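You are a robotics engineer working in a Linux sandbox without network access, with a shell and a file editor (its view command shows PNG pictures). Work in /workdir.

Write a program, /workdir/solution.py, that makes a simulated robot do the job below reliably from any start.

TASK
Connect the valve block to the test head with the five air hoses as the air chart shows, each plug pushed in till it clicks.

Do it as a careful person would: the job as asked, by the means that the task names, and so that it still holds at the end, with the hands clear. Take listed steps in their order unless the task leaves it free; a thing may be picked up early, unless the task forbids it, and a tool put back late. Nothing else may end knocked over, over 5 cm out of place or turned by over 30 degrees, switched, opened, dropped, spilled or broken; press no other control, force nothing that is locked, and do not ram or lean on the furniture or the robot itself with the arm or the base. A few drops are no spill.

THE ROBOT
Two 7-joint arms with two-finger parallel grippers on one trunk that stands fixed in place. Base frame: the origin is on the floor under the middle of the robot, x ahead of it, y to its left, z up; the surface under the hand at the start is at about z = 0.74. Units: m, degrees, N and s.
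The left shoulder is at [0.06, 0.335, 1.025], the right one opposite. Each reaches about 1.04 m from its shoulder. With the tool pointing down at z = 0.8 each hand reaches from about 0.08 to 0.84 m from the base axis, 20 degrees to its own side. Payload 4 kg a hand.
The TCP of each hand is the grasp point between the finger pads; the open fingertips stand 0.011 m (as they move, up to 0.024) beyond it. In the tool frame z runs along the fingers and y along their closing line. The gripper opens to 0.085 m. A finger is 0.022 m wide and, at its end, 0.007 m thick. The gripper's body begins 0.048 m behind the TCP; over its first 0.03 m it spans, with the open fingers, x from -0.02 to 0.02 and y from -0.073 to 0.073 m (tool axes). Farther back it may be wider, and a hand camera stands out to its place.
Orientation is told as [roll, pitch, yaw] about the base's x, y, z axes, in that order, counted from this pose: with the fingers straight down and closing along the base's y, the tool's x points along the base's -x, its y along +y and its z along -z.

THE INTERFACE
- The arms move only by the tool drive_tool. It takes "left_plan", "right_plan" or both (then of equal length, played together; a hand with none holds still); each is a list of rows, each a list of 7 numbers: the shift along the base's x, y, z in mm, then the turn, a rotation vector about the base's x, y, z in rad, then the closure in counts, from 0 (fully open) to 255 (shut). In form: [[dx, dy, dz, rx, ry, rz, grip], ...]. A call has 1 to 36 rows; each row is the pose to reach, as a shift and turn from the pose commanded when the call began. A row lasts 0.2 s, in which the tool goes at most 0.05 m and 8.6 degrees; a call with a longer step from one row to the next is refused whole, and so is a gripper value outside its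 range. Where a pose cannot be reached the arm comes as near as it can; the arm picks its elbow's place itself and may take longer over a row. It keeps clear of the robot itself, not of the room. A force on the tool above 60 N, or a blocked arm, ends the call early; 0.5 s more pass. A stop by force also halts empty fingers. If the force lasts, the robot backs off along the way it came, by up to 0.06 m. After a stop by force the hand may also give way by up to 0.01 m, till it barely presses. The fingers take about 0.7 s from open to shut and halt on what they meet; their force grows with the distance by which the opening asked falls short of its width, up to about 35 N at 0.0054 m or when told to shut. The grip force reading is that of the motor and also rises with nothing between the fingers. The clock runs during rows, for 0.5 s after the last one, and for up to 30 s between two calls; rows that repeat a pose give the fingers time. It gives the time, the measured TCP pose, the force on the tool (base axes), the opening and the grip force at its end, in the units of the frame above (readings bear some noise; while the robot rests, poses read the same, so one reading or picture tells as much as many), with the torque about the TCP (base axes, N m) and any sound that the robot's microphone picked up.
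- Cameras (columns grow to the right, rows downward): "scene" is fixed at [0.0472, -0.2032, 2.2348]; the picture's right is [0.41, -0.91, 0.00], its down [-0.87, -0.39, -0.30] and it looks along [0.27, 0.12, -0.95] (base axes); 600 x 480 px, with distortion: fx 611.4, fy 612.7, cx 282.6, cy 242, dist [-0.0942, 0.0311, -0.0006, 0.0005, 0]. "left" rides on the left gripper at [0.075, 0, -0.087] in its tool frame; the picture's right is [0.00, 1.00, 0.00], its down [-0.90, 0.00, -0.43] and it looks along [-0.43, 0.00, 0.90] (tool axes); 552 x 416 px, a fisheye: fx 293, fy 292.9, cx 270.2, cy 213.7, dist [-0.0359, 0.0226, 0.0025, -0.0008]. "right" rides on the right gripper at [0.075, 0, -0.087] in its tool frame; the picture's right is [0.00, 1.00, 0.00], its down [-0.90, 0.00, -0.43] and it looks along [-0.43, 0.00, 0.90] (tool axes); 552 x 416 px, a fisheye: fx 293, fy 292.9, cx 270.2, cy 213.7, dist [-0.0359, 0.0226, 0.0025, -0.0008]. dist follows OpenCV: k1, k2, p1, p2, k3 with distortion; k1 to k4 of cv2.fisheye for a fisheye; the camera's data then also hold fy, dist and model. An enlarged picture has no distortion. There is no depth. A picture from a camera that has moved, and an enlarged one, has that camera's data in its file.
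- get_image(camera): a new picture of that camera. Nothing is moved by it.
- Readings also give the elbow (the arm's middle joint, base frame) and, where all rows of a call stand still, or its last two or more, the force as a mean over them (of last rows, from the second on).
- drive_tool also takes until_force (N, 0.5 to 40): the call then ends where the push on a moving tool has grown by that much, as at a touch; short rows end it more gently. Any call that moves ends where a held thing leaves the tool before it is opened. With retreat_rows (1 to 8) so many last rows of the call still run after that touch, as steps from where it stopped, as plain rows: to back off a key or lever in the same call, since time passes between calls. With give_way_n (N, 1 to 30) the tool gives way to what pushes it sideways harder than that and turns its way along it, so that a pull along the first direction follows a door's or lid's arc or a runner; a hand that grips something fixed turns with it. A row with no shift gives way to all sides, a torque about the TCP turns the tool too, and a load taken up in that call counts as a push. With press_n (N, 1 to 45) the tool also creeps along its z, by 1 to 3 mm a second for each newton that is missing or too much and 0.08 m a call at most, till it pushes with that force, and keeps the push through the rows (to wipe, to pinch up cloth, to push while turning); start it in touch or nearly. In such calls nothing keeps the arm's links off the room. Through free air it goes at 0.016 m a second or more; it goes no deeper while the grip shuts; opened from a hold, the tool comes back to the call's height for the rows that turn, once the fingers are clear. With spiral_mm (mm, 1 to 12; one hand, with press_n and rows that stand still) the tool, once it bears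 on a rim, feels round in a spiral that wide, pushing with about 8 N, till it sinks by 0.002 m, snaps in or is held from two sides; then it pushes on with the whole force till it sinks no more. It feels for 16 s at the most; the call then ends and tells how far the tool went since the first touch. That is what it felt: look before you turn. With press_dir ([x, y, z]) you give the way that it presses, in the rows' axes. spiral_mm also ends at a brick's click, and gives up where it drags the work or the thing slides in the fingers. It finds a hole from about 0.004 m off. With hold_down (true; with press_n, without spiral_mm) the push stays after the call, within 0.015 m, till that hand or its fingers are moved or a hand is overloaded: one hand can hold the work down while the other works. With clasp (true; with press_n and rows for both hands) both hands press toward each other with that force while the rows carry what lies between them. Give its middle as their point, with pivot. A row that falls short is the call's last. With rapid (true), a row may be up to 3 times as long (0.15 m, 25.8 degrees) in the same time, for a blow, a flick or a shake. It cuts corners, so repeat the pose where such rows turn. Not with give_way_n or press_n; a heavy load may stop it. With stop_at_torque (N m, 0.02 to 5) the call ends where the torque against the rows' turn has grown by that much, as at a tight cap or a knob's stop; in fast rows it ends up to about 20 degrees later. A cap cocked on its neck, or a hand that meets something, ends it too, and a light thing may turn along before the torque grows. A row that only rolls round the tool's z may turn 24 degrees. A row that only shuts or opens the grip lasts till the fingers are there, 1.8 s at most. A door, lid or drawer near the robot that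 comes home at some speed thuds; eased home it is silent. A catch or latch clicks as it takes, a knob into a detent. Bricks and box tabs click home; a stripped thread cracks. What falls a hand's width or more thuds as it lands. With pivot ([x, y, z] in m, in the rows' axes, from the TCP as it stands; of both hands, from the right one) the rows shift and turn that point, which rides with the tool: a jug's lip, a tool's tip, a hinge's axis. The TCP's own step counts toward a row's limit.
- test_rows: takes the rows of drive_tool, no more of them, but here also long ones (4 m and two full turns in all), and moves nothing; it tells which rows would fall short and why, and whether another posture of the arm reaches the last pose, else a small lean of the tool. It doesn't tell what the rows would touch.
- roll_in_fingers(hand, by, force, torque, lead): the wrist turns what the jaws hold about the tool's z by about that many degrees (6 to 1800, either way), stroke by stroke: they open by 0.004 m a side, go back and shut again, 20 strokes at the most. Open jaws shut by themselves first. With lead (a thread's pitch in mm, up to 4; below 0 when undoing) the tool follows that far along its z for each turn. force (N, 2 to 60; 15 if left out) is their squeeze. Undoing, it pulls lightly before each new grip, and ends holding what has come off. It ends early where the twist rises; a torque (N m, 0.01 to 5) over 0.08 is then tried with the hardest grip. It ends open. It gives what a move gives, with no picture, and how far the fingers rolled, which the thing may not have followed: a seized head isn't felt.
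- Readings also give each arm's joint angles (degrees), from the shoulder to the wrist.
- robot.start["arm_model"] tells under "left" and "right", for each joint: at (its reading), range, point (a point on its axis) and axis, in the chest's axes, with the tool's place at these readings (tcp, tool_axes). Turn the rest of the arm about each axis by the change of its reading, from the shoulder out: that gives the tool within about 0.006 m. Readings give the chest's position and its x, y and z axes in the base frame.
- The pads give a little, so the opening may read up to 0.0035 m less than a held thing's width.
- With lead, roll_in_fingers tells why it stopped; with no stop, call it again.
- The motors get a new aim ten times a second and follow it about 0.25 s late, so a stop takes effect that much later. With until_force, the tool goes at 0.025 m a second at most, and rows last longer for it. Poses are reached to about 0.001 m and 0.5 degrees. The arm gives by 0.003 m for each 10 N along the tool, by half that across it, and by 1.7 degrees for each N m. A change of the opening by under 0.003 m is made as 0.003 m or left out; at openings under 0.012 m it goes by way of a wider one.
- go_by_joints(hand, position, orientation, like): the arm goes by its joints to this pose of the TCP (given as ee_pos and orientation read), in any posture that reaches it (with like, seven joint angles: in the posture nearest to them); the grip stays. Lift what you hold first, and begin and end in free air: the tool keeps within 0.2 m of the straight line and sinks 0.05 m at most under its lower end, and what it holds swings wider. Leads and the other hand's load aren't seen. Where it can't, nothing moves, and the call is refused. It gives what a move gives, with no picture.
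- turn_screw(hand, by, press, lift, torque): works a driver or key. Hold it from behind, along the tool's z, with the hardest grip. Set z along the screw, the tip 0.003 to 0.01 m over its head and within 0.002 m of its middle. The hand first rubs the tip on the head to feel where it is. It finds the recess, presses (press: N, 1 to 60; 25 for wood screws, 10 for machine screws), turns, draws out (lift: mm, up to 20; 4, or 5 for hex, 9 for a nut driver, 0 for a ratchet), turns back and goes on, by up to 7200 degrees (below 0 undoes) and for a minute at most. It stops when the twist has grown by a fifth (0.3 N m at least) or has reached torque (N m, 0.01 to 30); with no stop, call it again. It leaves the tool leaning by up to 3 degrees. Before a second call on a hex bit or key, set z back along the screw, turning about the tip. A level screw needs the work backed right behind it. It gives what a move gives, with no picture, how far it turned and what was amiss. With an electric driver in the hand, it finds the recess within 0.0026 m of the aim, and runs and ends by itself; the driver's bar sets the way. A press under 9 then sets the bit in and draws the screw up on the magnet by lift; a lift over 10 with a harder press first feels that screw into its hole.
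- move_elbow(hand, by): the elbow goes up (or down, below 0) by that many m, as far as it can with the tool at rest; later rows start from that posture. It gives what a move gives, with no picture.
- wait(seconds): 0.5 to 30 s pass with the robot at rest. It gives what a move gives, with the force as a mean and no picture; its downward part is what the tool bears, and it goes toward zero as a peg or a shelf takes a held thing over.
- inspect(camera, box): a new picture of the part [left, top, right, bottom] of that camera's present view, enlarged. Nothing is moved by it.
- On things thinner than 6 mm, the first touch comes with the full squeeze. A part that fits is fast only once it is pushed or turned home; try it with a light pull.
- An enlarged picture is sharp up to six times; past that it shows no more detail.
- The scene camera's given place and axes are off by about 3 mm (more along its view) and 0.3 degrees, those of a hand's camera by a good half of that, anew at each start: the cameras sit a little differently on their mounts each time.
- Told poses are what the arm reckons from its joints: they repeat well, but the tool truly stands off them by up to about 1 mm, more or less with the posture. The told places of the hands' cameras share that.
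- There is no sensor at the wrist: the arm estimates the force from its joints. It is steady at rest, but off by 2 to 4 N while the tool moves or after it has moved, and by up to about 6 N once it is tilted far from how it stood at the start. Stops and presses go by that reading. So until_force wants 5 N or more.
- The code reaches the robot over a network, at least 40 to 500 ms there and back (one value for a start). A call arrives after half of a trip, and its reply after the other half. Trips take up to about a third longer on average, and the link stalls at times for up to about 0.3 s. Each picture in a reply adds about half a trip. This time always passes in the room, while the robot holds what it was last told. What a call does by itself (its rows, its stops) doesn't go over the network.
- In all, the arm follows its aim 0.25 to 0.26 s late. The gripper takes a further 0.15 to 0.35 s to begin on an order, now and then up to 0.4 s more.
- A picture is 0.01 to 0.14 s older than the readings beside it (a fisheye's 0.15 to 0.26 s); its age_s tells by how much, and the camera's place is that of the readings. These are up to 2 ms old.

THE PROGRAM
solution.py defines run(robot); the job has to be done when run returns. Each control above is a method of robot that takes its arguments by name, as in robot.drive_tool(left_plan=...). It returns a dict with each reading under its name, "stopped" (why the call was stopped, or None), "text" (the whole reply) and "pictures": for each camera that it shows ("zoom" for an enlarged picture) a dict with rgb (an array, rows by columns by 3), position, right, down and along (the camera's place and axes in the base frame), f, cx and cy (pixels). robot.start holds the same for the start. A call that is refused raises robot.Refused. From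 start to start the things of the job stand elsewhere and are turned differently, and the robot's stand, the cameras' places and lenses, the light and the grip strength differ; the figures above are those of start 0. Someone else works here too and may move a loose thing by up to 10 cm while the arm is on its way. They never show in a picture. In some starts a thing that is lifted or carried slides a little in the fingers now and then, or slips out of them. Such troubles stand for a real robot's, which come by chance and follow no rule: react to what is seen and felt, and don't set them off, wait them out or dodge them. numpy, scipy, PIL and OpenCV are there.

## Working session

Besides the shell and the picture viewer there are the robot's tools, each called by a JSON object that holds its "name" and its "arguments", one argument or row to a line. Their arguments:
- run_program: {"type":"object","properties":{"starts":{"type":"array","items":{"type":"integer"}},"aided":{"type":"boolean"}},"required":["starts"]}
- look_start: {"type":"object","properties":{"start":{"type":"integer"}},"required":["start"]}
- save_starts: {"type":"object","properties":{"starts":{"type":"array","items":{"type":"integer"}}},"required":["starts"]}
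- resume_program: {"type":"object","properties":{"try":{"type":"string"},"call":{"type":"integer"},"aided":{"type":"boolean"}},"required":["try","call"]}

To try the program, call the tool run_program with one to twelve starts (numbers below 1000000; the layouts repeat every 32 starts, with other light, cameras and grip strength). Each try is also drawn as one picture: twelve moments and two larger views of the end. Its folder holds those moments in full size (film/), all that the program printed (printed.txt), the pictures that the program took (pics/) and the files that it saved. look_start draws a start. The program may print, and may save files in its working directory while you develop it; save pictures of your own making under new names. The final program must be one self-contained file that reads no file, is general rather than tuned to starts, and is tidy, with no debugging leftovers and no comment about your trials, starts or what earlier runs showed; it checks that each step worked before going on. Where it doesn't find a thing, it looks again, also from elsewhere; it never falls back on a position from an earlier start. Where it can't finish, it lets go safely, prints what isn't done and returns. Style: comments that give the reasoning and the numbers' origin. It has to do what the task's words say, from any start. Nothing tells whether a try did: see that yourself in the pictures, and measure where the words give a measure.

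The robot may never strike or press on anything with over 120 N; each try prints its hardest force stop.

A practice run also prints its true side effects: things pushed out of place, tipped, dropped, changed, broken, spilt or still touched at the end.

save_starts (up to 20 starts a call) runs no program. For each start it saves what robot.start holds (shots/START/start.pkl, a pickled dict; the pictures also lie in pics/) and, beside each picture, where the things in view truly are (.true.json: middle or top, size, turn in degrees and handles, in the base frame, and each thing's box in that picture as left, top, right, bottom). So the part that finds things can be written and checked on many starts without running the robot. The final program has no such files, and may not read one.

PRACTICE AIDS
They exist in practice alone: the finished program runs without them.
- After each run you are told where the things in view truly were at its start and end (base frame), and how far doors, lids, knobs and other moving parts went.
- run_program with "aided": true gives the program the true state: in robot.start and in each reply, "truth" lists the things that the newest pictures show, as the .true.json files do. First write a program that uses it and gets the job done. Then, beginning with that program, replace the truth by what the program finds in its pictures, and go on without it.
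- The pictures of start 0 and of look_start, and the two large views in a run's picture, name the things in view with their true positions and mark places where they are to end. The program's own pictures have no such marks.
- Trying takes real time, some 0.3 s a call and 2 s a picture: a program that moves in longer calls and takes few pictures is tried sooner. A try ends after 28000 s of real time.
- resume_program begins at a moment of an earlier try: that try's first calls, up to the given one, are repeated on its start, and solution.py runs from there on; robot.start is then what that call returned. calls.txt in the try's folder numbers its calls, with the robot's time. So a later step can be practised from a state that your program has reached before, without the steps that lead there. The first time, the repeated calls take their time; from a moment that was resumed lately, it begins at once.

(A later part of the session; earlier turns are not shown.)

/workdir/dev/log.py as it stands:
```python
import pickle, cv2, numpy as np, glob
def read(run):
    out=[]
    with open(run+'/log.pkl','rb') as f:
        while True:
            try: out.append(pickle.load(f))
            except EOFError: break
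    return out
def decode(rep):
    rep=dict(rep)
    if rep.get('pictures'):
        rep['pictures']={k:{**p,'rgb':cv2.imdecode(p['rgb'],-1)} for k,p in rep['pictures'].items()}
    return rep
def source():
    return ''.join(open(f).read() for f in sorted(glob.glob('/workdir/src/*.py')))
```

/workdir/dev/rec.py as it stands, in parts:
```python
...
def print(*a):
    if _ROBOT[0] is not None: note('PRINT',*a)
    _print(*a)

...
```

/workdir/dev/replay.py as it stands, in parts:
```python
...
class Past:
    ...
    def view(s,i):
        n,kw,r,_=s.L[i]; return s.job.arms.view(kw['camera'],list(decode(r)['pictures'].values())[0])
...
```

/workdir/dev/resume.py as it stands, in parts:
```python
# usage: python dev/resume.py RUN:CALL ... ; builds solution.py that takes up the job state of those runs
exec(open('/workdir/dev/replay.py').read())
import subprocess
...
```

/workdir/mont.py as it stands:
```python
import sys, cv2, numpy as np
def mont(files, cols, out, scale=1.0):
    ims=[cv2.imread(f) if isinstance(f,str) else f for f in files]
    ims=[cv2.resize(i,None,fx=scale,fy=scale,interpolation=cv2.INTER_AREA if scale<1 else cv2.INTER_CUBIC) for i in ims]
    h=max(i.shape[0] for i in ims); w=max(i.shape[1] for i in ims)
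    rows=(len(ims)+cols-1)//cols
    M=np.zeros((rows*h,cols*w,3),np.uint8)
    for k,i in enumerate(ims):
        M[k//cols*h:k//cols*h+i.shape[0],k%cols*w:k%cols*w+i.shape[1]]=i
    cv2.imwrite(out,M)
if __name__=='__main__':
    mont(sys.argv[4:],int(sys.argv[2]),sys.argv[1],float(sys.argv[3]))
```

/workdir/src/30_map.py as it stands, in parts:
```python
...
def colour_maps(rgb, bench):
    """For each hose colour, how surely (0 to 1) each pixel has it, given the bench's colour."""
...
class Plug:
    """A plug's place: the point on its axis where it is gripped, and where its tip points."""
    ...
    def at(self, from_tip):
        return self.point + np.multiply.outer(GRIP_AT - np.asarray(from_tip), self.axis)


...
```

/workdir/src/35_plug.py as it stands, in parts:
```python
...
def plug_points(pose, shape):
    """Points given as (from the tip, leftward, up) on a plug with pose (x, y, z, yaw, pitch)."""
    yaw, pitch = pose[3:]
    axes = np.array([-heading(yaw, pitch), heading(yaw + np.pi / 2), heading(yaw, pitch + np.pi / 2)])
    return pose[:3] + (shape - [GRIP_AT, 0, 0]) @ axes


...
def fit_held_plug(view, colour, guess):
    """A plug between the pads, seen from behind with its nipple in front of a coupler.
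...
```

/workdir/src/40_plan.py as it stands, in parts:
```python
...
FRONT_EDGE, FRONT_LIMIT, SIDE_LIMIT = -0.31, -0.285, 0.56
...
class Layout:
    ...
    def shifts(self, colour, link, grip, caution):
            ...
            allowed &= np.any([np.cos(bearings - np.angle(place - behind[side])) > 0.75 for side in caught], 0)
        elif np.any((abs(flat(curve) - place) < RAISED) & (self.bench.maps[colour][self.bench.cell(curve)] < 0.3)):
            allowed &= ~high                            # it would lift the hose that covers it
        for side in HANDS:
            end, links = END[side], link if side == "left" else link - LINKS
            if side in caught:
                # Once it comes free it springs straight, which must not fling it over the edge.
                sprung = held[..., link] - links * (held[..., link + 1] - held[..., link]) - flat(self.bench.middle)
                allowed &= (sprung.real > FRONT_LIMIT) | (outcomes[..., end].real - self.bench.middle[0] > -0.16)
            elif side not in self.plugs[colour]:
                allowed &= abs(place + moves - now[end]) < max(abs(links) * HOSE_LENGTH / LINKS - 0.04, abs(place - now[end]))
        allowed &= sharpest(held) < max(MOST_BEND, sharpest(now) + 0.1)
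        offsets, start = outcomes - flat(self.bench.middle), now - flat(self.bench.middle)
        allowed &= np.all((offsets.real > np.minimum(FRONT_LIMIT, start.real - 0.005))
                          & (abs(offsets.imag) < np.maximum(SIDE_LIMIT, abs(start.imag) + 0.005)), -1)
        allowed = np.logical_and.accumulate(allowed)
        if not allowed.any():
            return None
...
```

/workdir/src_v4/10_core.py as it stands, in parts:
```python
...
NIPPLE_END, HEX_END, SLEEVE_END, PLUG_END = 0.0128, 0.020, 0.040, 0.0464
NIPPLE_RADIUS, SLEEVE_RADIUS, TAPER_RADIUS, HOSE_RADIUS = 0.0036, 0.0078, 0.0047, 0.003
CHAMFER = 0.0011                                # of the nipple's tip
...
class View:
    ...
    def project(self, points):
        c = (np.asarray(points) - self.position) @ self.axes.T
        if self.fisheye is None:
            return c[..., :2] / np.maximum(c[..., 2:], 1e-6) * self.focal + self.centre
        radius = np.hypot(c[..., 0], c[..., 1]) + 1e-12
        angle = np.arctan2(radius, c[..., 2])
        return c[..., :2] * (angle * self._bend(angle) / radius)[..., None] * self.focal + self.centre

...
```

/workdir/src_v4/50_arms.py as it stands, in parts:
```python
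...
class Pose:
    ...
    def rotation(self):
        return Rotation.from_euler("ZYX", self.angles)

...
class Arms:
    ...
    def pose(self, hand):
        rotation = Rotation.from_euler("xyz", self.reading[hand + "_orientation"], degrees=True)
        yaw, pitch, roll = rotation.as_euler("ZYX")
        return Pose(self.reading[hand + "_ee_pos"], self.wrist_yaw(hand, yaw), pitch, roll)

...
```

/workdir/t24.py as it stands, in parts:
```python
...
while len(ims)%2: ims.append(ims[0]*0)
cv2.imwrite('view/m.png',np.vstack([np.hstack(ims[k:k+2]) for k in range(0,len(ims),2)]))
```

View /workdir/view/a.png

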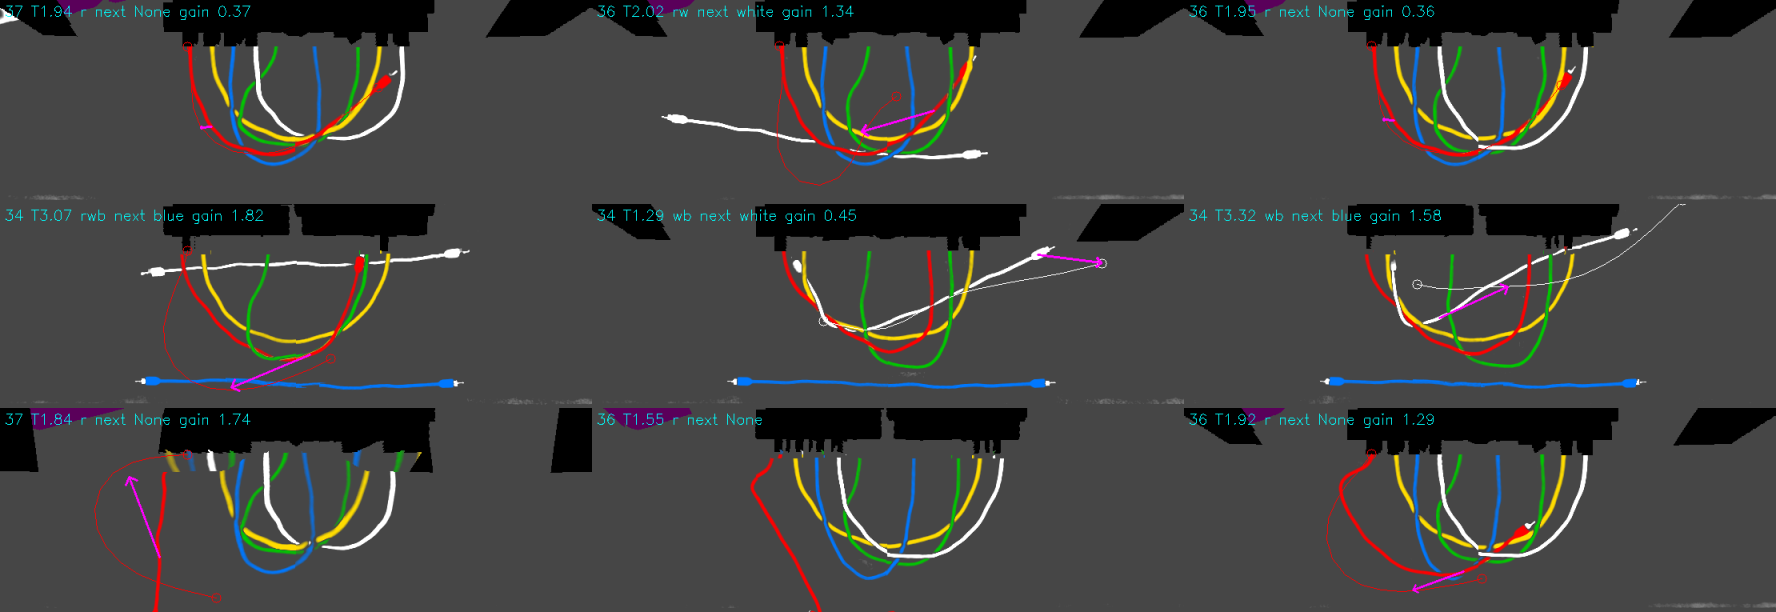

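```bash
cd /workdir; python - <<'E'
p='src/40_plan.py'; s=open(p).read()
s=s.replace('''                allowed &= (sprung.real > FRONT_LIMIT) | (outcomes[..., end].real - self.bench.middle[0] > -0.16)
''','''                allowed &= (sprung.real > -0.24) | (outcomes[..., end].real - self.bench.middle[0] > -0.16)
''')
open(p,'w').write(s)
E
python dev/resume.py 021_start37:166 021_start36:122 021_start36:186 021_start34:197 021_start34:114 >/dev/null; sed -n '113,117p' runs/021_start34/calls.txt
```

```text
113 219.3 s get_image
114 222.3 s drive_tool
115 222.3 s get_image
116 222.4 s get_image
117 228.0 s drive_tool
```

{"name": "resume_program", "arguments": {
  "try": "runs/021_start37",
  "call": 166,
  "aided": true
}}

```text
start 37: the program ran to its end; ended at 408 s after 31 calls; force stops 0; side effects: none; picture: runs/025_start37/film.png
truly, at the start (base frame, m): blue air hose middle [0.275, 0.024, 0.744]; blue hose plug middle [0.298, 0.308, 0.748], turned 175.0 degrees; blue hose plug middle [0.251, -0.26, 0.748], turned -5.0 degrees; red air hose middle [0.345, -0.128, 0.744]; red hose plug middle [0.3, 0.154, 0.748], turned -171.0 degrees; red hose plug middle [0.39, -0.409, 0.748], turned 9.0 degrees; green air hose middle [0.429, 0.02, 0.745]; green hose plug middle [0.378, 0.3, 0.748], turned -171.0 degrees; green hose plug middle [0.474, -0.261, 0.748], turned 5.0 degrees; yellow air hose middle [0.445, 0.006, 0.746]; yellow hose plug middle [0.475, 0.288, 0.748], turned 180.0 degrees; yellow hose plug middle [0.387, -0.273, 0.748], turned -13.0 degrees; white air hose middle [0.435, -0.103, 0.745]; white hose plug middle [0.386, 0.17, 0.749], turned -154.0 degrees; white hose plug middle [0.426, -0.385, 0.748], turned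 1.0 degrees; air chart middle [0.698, 0.331, 0.873], turned -76.0 degrees
truly, at the end (base frame, m): blue air hose middle [0.381, 0.002, 0.766]; blue hose plug middle [0.52, 0.08, 0.792], turned 90.0 degrees; blue hose plug middle [0.52, -0.108, 0.792], turned 90.0 degrees; red air hose middle [0.391, 0.006, 0.771]; red hose plug middle [0.52, 0.152, 0.792], turned 90.0 degrees; red hose plug middle [0.52, -0.144, 0.792], turned 90.0 degrees; green air hose middle [0.395, -0.045, 0.77]; green hose plug middle [0.52, 0.009, 0.792], turned 89.0 degrees; green hose plug middle [0.52, -0.18, 0.792], turned 91.0 degrees; yellow air hose middle [0.4, -0.034, 0.768]; yellow hose plug middle [0.52, 0.116, 0.792], turned 90.0 degrees; yellow hose plug middle [0.52, -0.215, 0.792], turned 87.0 degrees; white air hose middle [0.393, -0.107, 0.768]; white hose plug middle [0.52, 0.044, 0.792], turned 90.0 degrees; white hose plug middle [0.52, -0.252, 0.792], turned 91.0 degrees; air chart middle [0.698, 0.331, 0.873], turned -76.0 degrees
All five hoses are connected as the chart shows.
cpu 2.4
```

{"name": "resume_program", "arguments": {
  "try": "runs/021_start36",
  "call": 122,
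  "aided": true
}}

```text
start 36: the program ran to its end; ended at 369 s after 72 calls; force stops 0; side effects: none; picture: runs/026_start36/film.png
truly, at the start (base frame, m): blue air hose middle [0.372, 0.007, 0.744]; blue hose plug middle [0.375, 0.291, 0.748], turned -179.0 degrees; blue hose plug middle [0.329, -0.272, 0.748], turned -20.0 degrees; red air hose middle [0.396, -0.111, 0.744]; red hose plug middle [0.403, 0.174, 0.748], turned 178.0 degrees; red hose plug middle [0.388, -0.396, 0.748], turned -2.0 degrees; green air hose middle [0.559, -0.012, 0.744]; green hose plug middle [0.546, 0.272, 0.748], turned -177.0 degrees; green hose plug middle [0.572, -0.297, 0.748], turned 3.0 degrees; yellow air hose middle [0.621, -0.151, 0.744]; yellow hose plug middle [0.608, 0.134, 0.748], turned -177.0 degrees; yellow hose plug middle [0.634, -0.435, 0.748], turned 3.0 degrees; white air hose middle [0.455, 0.019, 0.744]; white hose plug middle [0.473, 0.304, 0.748], turned 176.0 degrees; white hose plug middle [0.437, -0.265, 0.748], turned -4.0 degrees
truly, at the end (base frame, m): blue air hose middle [0.479, -0.067, 0.765]; blue hose plug middle [0.62, 0.03, 0.792], turned 90.0 degrees; blue hose plug middle [0.62, -0.158, 0.792], turned 90.0 degrees; red air hose middle [0.489, -0.045, 0.771]; red hose plug middle [0.62, 0.102, 0.792], turned 90.0 degrees; red hose plug middle [0.62, -0.194, 0.792], turned 90.0 degrees; green air hose middle [0.485, -0.119, 0.766]; green hose plug middle [0.62, -0.042, 0.792], turned 89.0 degrees; green hose plug middle [0.62, -0.23, 0.792], turned 90.0 degrees; yellow air hose middle [0.497, -0.099, 0.765]; yellow hose plug middle [0.62, 0.066, 0.792], turned 90.0 degrees; yellow hose plug middle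 [0.62, -0.266, 0.792], turned 90.0 degrees; white air hose middle [0.489, -0.151, 0.772]; white hose plug middle [0.62, -0.006, 0.792], turned 90.0 degrees; white hose plug middle [0.62, -0.302, 0.792], turned 90.0 degrees; air chart middle [0.823, 0.208, 0.873], turned -72.0 degrees
All five hoses are connected as the chart shows.
cpu 7.9
```

{"name": "resume_program", "arguments": {
  "try": "runs/021_start34",
  "call": 197,
  "aided": true
}}

```text
start 34: the program ran to its end; ended at 801 s after 218 calls; force stops 0; side effects: none; picture: runs/027_start34/film.png
truly, at the start (base frame, m): blue air hose middle [0.365, -0.106, 0.744]; blue hose plug middle [0.365, 0.179, 0.748], turned 180.0 degrees; blue hose plug middle [0.364, -0.391, 0.748], turned 0.0 degrees; red air hose middle [0.515, -0.025, 0.744]; red hose plug middle [0.516, 0.26, 0.748], turned -177.0 degrees; red hose plug middle [0.516, -0.31, 0.748], turned 0.0 degrees; green air hose middle [0.455, -0.172, 0.744]; green hose plug middle [0.458, 0.113, 0.748], turned 179.0 degrees; green hose plug middle [0.453, -0.457, 0.748], turned -1.0 degrees; yellow air hose middle [0.55, -0.104, 0.745]; yellow hose plug middle [0.484, 0.172, 0.748], turned -158.0 degrees; yellow hose plug middle [0.596, -0.385, 0.748], turned 9.0 degrees; white air hose middle [0.606, -0.171, 0.744]; white hose plug middle [0.576, 0.112, 0.748], turned -174.0 degrees; white hose plug middle [0.636, -0.455, 0.748], turned 6.0 degrees
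truly, at the end (base frame, m): blue air hose middle [0.478, -0.066, 0.768]; blue hose plug middle [0.62, 0.03, 0.792], turned 90.0 degrees; blue hose plug middle [0.62, -0.158, 0.792], turned 91.0 degrees; red air hose middle [0.489, -0.047, 0.767]; red hose plug middle [0.619, 0.102, 0.792], turned 90.0 degrees; red hose plug middle [0.62, -0.194, 0.792], turned 90.0 degrees; green air hose middle [0.479, -0.136, 0.765]; green hose plug middle [0.62, -0.042, 0.792], turned 90.0 degrees; green hose plug middle [0.619, -0.23, 0.792], turned 90.0 degrees; yellow air hose middle [0.499, -0.097, 0.764]; yellow hose plug middle [0.618, 0.066, 0.792], turned 91.0 degrees; yellow hose plug middle [0.62, -0.266, 0.792], turned 90.0 degrees; white air hose middle [0.497, -0.159, 0.766]; white hose plug middle [0.62, -0.006, 0.792], turned 90.0 degrees; white hose plug middle [0.62, -0.302, 0.791], turned 90.0 degrees; air chart middle [0.844, 0.229, 0.873], turned -85.0 degrees
Trying again: the left fingers shut on 0.0 mm
Trying again: the left hand fell short of [0.569 0.071 0.89 ]
Trying again: the white plug has shifted too far in the left hand
Trying again: stopped in row 4 (left hand): the force on the tool changed by as much as was asked; the commanded pose now lies on the row's line, as far along as the tool got
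Trying again: stopped in row 4 (left hand): the force on the tool changed by as much as was asked; the commanded pose now lies on the row's line, as far along as the tool got
Trying again: the left fingers shut on 0.0 mm
Trying again: the left fingers shut on 0.0 mm
Trying again: the left hand fell short of [ 0.509 -0.296  0.829]
All five hoses are connected as the chart shows.
cpu 29.3
```

```bash
cd /workdir; for r in 025_start37 026_start36 027_start34; do echo == $r; grep -v " seat " runs/$r/notes.txt | cut -c1-140 | head -50; done; grep "seat yellow left" runs/027_start34/notes.txt;  python mont.py view/a.png 4 0.6 $(ls runs/027_start34/map_*.png | head -12)
```

```text
== 025_start37
[5] round red ['red'] 1.94 None
[7] lying red right [-1.  -0.4 -0. ] 0.747 [-9. -6.  0.]
[15] hold red right [  9.1   0.2 -19.1] -0.938 0.38677222 [  8.    0.1 -18.6] tilt -0 yaw 90.0
[17] press red right [14.  -0.4 -0.5] [-0.  -0.4 -0.1] 1 d from two [  8.5  -0.4 -18.9] tilt -0 yaw 90.0
[31] PRINT All five hoses are connected as the chart shows.
[31] PRINT cpu 2.4
== 026_start36
[5] round white [] 2.03 shift red right g1.34 at [ 0.491 -0.189] yaw -42 by [-0.043  0.133] turn 28 o17 lift 65 cost 0.00
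[16] round red [] 0.45 shift red left g-0.12 at [0.382 0.09 ] yaw 48 by [0.008 0.039] turn 0 o17 lift 25 cost 0.10
[18] lying red right [ 3.  -6.3  0.2] 0.978 [-0. -0.  0.]
[26] hold red right [ 11.8  -0.  -17. ] 2.06 0.3881069 [ 11.8  -1.  -16.3] tilt 2 yaw 90.0
[28] press red right [13.5  0.2 -0.6] [ 0.3  2.7 -0.3] 1 d from two [ 12.2  -0.8 -15.8] tilt 3 yaw 90.0
[33] round white [] 0 None
[35] lying white left [-0.1 -3.5  0.3] 0.957 None
[36] lying white right [ 1.6 -0.7  0.1] 1 None
[43] hold white left [ 10.3   0.8 -17.9] -0.375 0.40298373 [  9.4   0.1 -17.3] tilt 0 yaw 90.0
[45] press white left [13.8 -0.5 -0.9] [-0.5  0.3 -0.1] 1 d from two [  9.8  -0.2 -16.9] tilt 0 yaw 90.0
[50] hold white right [ 13.8  -0.1 -18.4] -4.5 0.15978983 [ 10.5  -0.7 -16.1] tilt 0 yaw 90.0
[52] press white right [11.5  0.4 -3.3] [-0.3 -3.2 -0.1] 0 d from two [ 10.5  -1.2 -15.7] tilt 1 yaw 89.0
[53] press white right [12.3  0.5 -3.8] [-0.  -4.7 -0.4] 0  [ 10.8  -1.2 -15.5] tilt 2 yaw 90.0
[54] press white right [12.9  0.3 -2.6] [-0.1 -7.7 -0.4] 0  [ 10.3  -1.1 -15.3] tilt -1 yaw 90.0
[55] press white right [13.4  0.4 -3.6] [-0.  -2.1 -0.1] 0  [  9.5  -1.1 -15.9] tilt -0 yaw 90.0
[56] press white right [18.2  0.4 -4.1] [ 0.1  0.7 -0.4] 1  [  9.6  -1.1 -15.7] tilt 1 yaw 90.0
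[72] PRINT All five hoses are connected as the chart shows.
[72] PRINT cpu 7.9
== 027_start34
[5] round white [] 0.15 None
[7] lying white left [-6.8 -0.1  0.1] 0.514 [ -0. -24.   0.]
[8] lying white right [0.1 1.6 0.1] 0.986 None
[14] PRINT Trying again: the left fingers shut on 0.0 mm
[16] PRINT Trying again: the left hand fell short of [0.569 0.071 0.89 ]
[20] round white ['white'] 2.16 None
[22] lying white left [-2.7  3.   0.4] 0.871 [-3. -3.  0.]
[23] lying white right [0.9 1.  0.2] 0.957 None
[32] hold white left [ 14.9   0.1 -17.2] 2.81 0.092663646 [ 15.8   0.6 -16.5] tilt -3 yaw 90.0
[34] hold white left [ 15.1   0.  -17.5] 2.25 0.0885262 [ 15.9  -0.2 -16.5] tilt -3 yaw 90.0
[34] PRINT Trying again: the white plug has shifted too far in the left hand
[44] round blue [] 3.09 shift white left g2.51 at [0.447 0.026] yaw 41 by [-0.078  0.02 ] turn 16 o17 lift 25 cost 0.13
[49] PRINT Trying again: stopped in row 4 (left hand): the force on the tool changed by as much as was asked; the commanded pose now lies on
[56] round blue [] 3.21 shift white right g2.31 at [ 0.527 -0.28 ] yaw -54 by [ 0.05  -0.131] turn -28 o17 lift 25 cost 0.10
[67] round white ['white'] 1.98 None
[69] lying white left [-3.2  2.8 -0.3] 0.757 [ 6. -3.  0.]
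[70] lying white right [-1.6  4.1 -0. ] 1 None
[74] PRINT Trying again: stopped in row 4 (left hand): the force on the tool changed by as much as was asked; the commanded pose now lies on
[79] round blue [] 1.94 shift white left g0.49 at [0.505 0.032] yaw 38 by [ 0.024 -0.032] turn 0 o24 lift 25 cost 1.13
[90] round white ['white'] 1.94 None
[92] lying white left [ 1.2  7.1 -0. ] 0.571 [ 6. -6.  0.]
[93] lying white right [-0.6  2.9  0.1] 0.986 None
[100] PRINT Trying again: the left fingers shut on 0.0 mm
[108] round blue [] 1.76 shift white right g0.10 at [ 0.545 -0.352] yaw -68 by [-0.011 -0.079] turn -16 o17 lift 25 cost 0.30
[110] lying blue left [ 0.1  2.1 -0.2] 0.956 None
[111] lying blue right [ 1.8 -1.   0.1] 1 None
[118] hold blue left [ 10.8   0.1 -17.6] 0.562 0.45106846 [ 10.5   0.3 -16. ] tilt 0 yaw 90.0
[120] press blue left [14.2 -0.5 -0.7] [-0.6  1.1 -0. ] 1 d from two [ 10.2  -0.1 -16.7] tilt 0 yaw 89.0
[125] hold blue right [ 11.7   0.1 -17.3] 0.938 0.39376763 [ 10.7   0.2 -16. ] tilt 0 yaw 90.0
[127] press blue right [14.1  0.3 -0.9] [ 0.5  1.5 -0.2] 1 d from two [ 11.1  -0.3 -16.1] tilt 1 yaw 90.0
[135] round None [] 1.75 shift white right g-0.07 at [ 0.528 -0.313] yaw -69 by [ 0.078 -0.063] turn -20 o17 lift 25 cost 0.30
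[146] round white ['white'] 1.86 None
[148] lying white left [-3.2  5.3 -0. ] 0.743 [-27.  -3.   0.]
[149] lying white right [-0.2  4.2  0.1] 0.942 None
[157] PRINT Trying again: the left fingers shut on 0.0 mm
[162] round None [] 1.71 shift white left g0.83 at [ 0.477 -0.079] yaw 114 by [ 0.033 -0.218] turn 44 o17 lift 65 cost 0.40
[167] PRINT Trying again: the left hand fell short of [ 0.509 -0.296  0.829]
[177] round white ['white'] 1.71 None
[179] lying white left [0.  1.2 0.3] 0.971 [-3. -0.  0.]
[180] lying white right [-1.   4.8  0.2] 0.943 None
[189] hold white left [ 11.3   0.1 -12.8] 2.25 0.44198868 [ 11.   -0.3 -11.9] tilt 2 yaw 91.0
[191] press white left [13.7 -0.4 -0.8] [-0.5  2.5 -0.3] 1 d from two [ 11.3  -0.1 -11.7] tilt 1 yaw 90.0
[197] hold white right [ 13.1   0.4 -17.6] 0.562 0.121077344 [ 12.4  -0.1 -16.3] tilt 0 yaw 90.0
[199] hold white right [ 15.8   0.1 -18.3] -4.5 0.09063792 [ 12.    0.4 -15.7] tilt 0 yaw 90.0
[201] press white right [12.3  0.1  0.2] [ 0.3 -0.6  1.3] 0  [ 12.   -0.1 -16.8] tilt -2 yaw 90.0
[202] press white right [17.5 -0.   0.3] [ 0.2 -2.4  1.2] 1  [ 11.8  -0.1 -16.1] tilt -1 yaw 90.0
[218] PRINT All five hoses are connected as the chart shows.
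[218] PRINT cpu 29.3
[210] seat yellow left [-0.9 -0.6  0.2] 0.912
```

View /workdir/view/a.png

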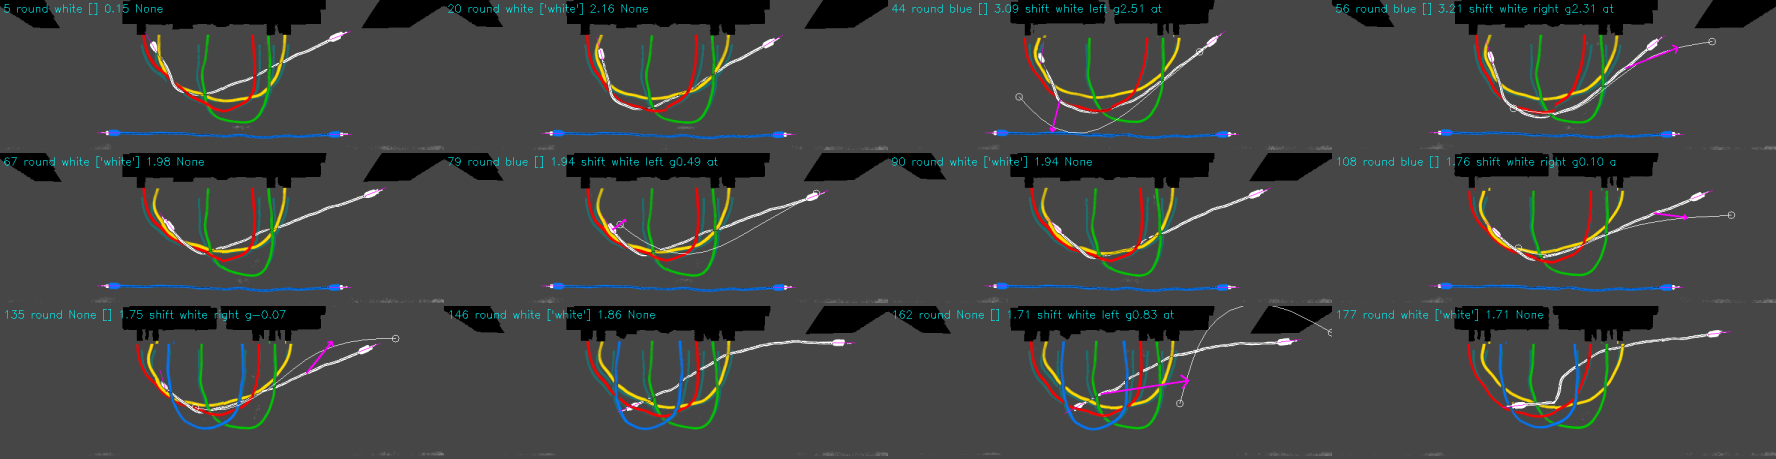

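```bash
cd /workdir; cat dev/holds.py; cat > t26.py <<'E'
exec(open('dev/replay.py').read())
ims=[]
for a in sys.argv[1:]:
    d,i,c=a.split(':'); i=int(i); P=Past('runs/'+d); v=P.view(i); hand=P.L[i][1]['camera']
    P.job.arms.reading=P.L[i-1][2]; pose=P.job.arms.pose(hand); hold=Plug([0,0,-0.0175],0)
    guess=Plug(pose.position + pose.rotation.apply(hold.point), pose.angles[0], hold.pitch - pose.angles[1])
    f=fit_held_plug(v,c,guess); print(a,1000*pose.rotation.inv().apply(f.at(0.023)-pose.position),np.degrees(f.pitch+pose.angles[1]),f.score)
    rgb = cv2.GaussianBlur(v.rgb, (0, 0), 1.2) / v.balance; m=colour_maps(rgb, np.median(rgb[:len(rgb) // 6], (0, 1)))[c]
    im=v.rgb[...,::-1].astype(np.uint8).copy()
    for s,r in ((PLUG_END,TAPER_RADIUS),(SLEEVE_END,SLEEVE_RADIUS),(CHAMFER,NIPPLE_RADIUS)):
        t=np.linspace(0,6.28,16); q=v.project(plug_points(np.r_[f.point,f.yaw,f.pitch],np.c_[0*t+s,r*np.cos(t),r*np.sin(t)]))
        for p in q: cv2.circle(im,tuple(map(int,p)),2,(255,0,255),-1)
    ims.append(np.vstack([cv2.resize(im,(400,400)),cv2.resize(np.repeat((255*m).astype(np.uint8)[...,None],3,2),(400,400))]))
cv2.imwrite('view/m.png',np.hstack(ims))
E
python t26.py 026_start36:50:white 027_start34:32:white 027_start34:197:white 026_start36:43:white
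```

```text
import sys,re; sys.path.insert(0,'/workdir/dev')
from replay import *
def samples(dirs):
    out=[]
    for d in dirs:
        c=d+'/holds.pkl'
        if not os.path.exists(c):
            P=Past(d); S=[]
            for line in open(d+'/notes.txt'):
                m=re.match(r'\[(\d+)\] hold (\w+) (\w+)',line)
                if not m: continue
                i,colour,hand=int(m[1]),m[2],m[3]
                r=P.L[i-1][2]; a=P.job.arms; a.reading=r; pose=a.pose(hand)
                T=[t for t in P.L[i][2].get('truth',[]) if t['name']==colour+' hose plug']
                if not T: continue
                t=min(T,key=lambda t:np.linalg.norm(np.array(t['centre'])-pose.position))
                pitch=np.radians(t.get('tilt',90)-90)+pose.angles[1]
                cen=pose.rotation.inv().apply(np.array(t['centre'])-pose.position)
                pic=list(P.L[i][2]['pictures'].values())[0]
                S.append(dict(d=d,i=i,colour=colour,hand=hand,pic=pic,args=(a.offset[hand],a.mount[hand],a.balance[hand]),point=cen-0.0105*heading(0,pitch),pitch=pitch,pos=pose.position,ang=pose.angles))
            pickle.dump(S,open(c,'wb'))
        out+=pickle.load(open(c,'rb'))
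    return out
def view_of(s):
    return View({**s['pic'],'rgb':cv2.imdecode(s['pic']['rgb'],-1)},*s['args'])
026_start36:50:white [ 13.512   0.218 -18.131] -4.312500000000001 0.1605835
027_start34:32:white [ 15.767   0.07  -17.491] 1.5000000000000002 0.07030139
027_start34:197:white [ 13.166   0.25  -17.793] 0.7500000000000001 0.12188219
026_start36:43:white [ 10.332   0.641 -17.735] -0.18750000000000006 0.40295547
```

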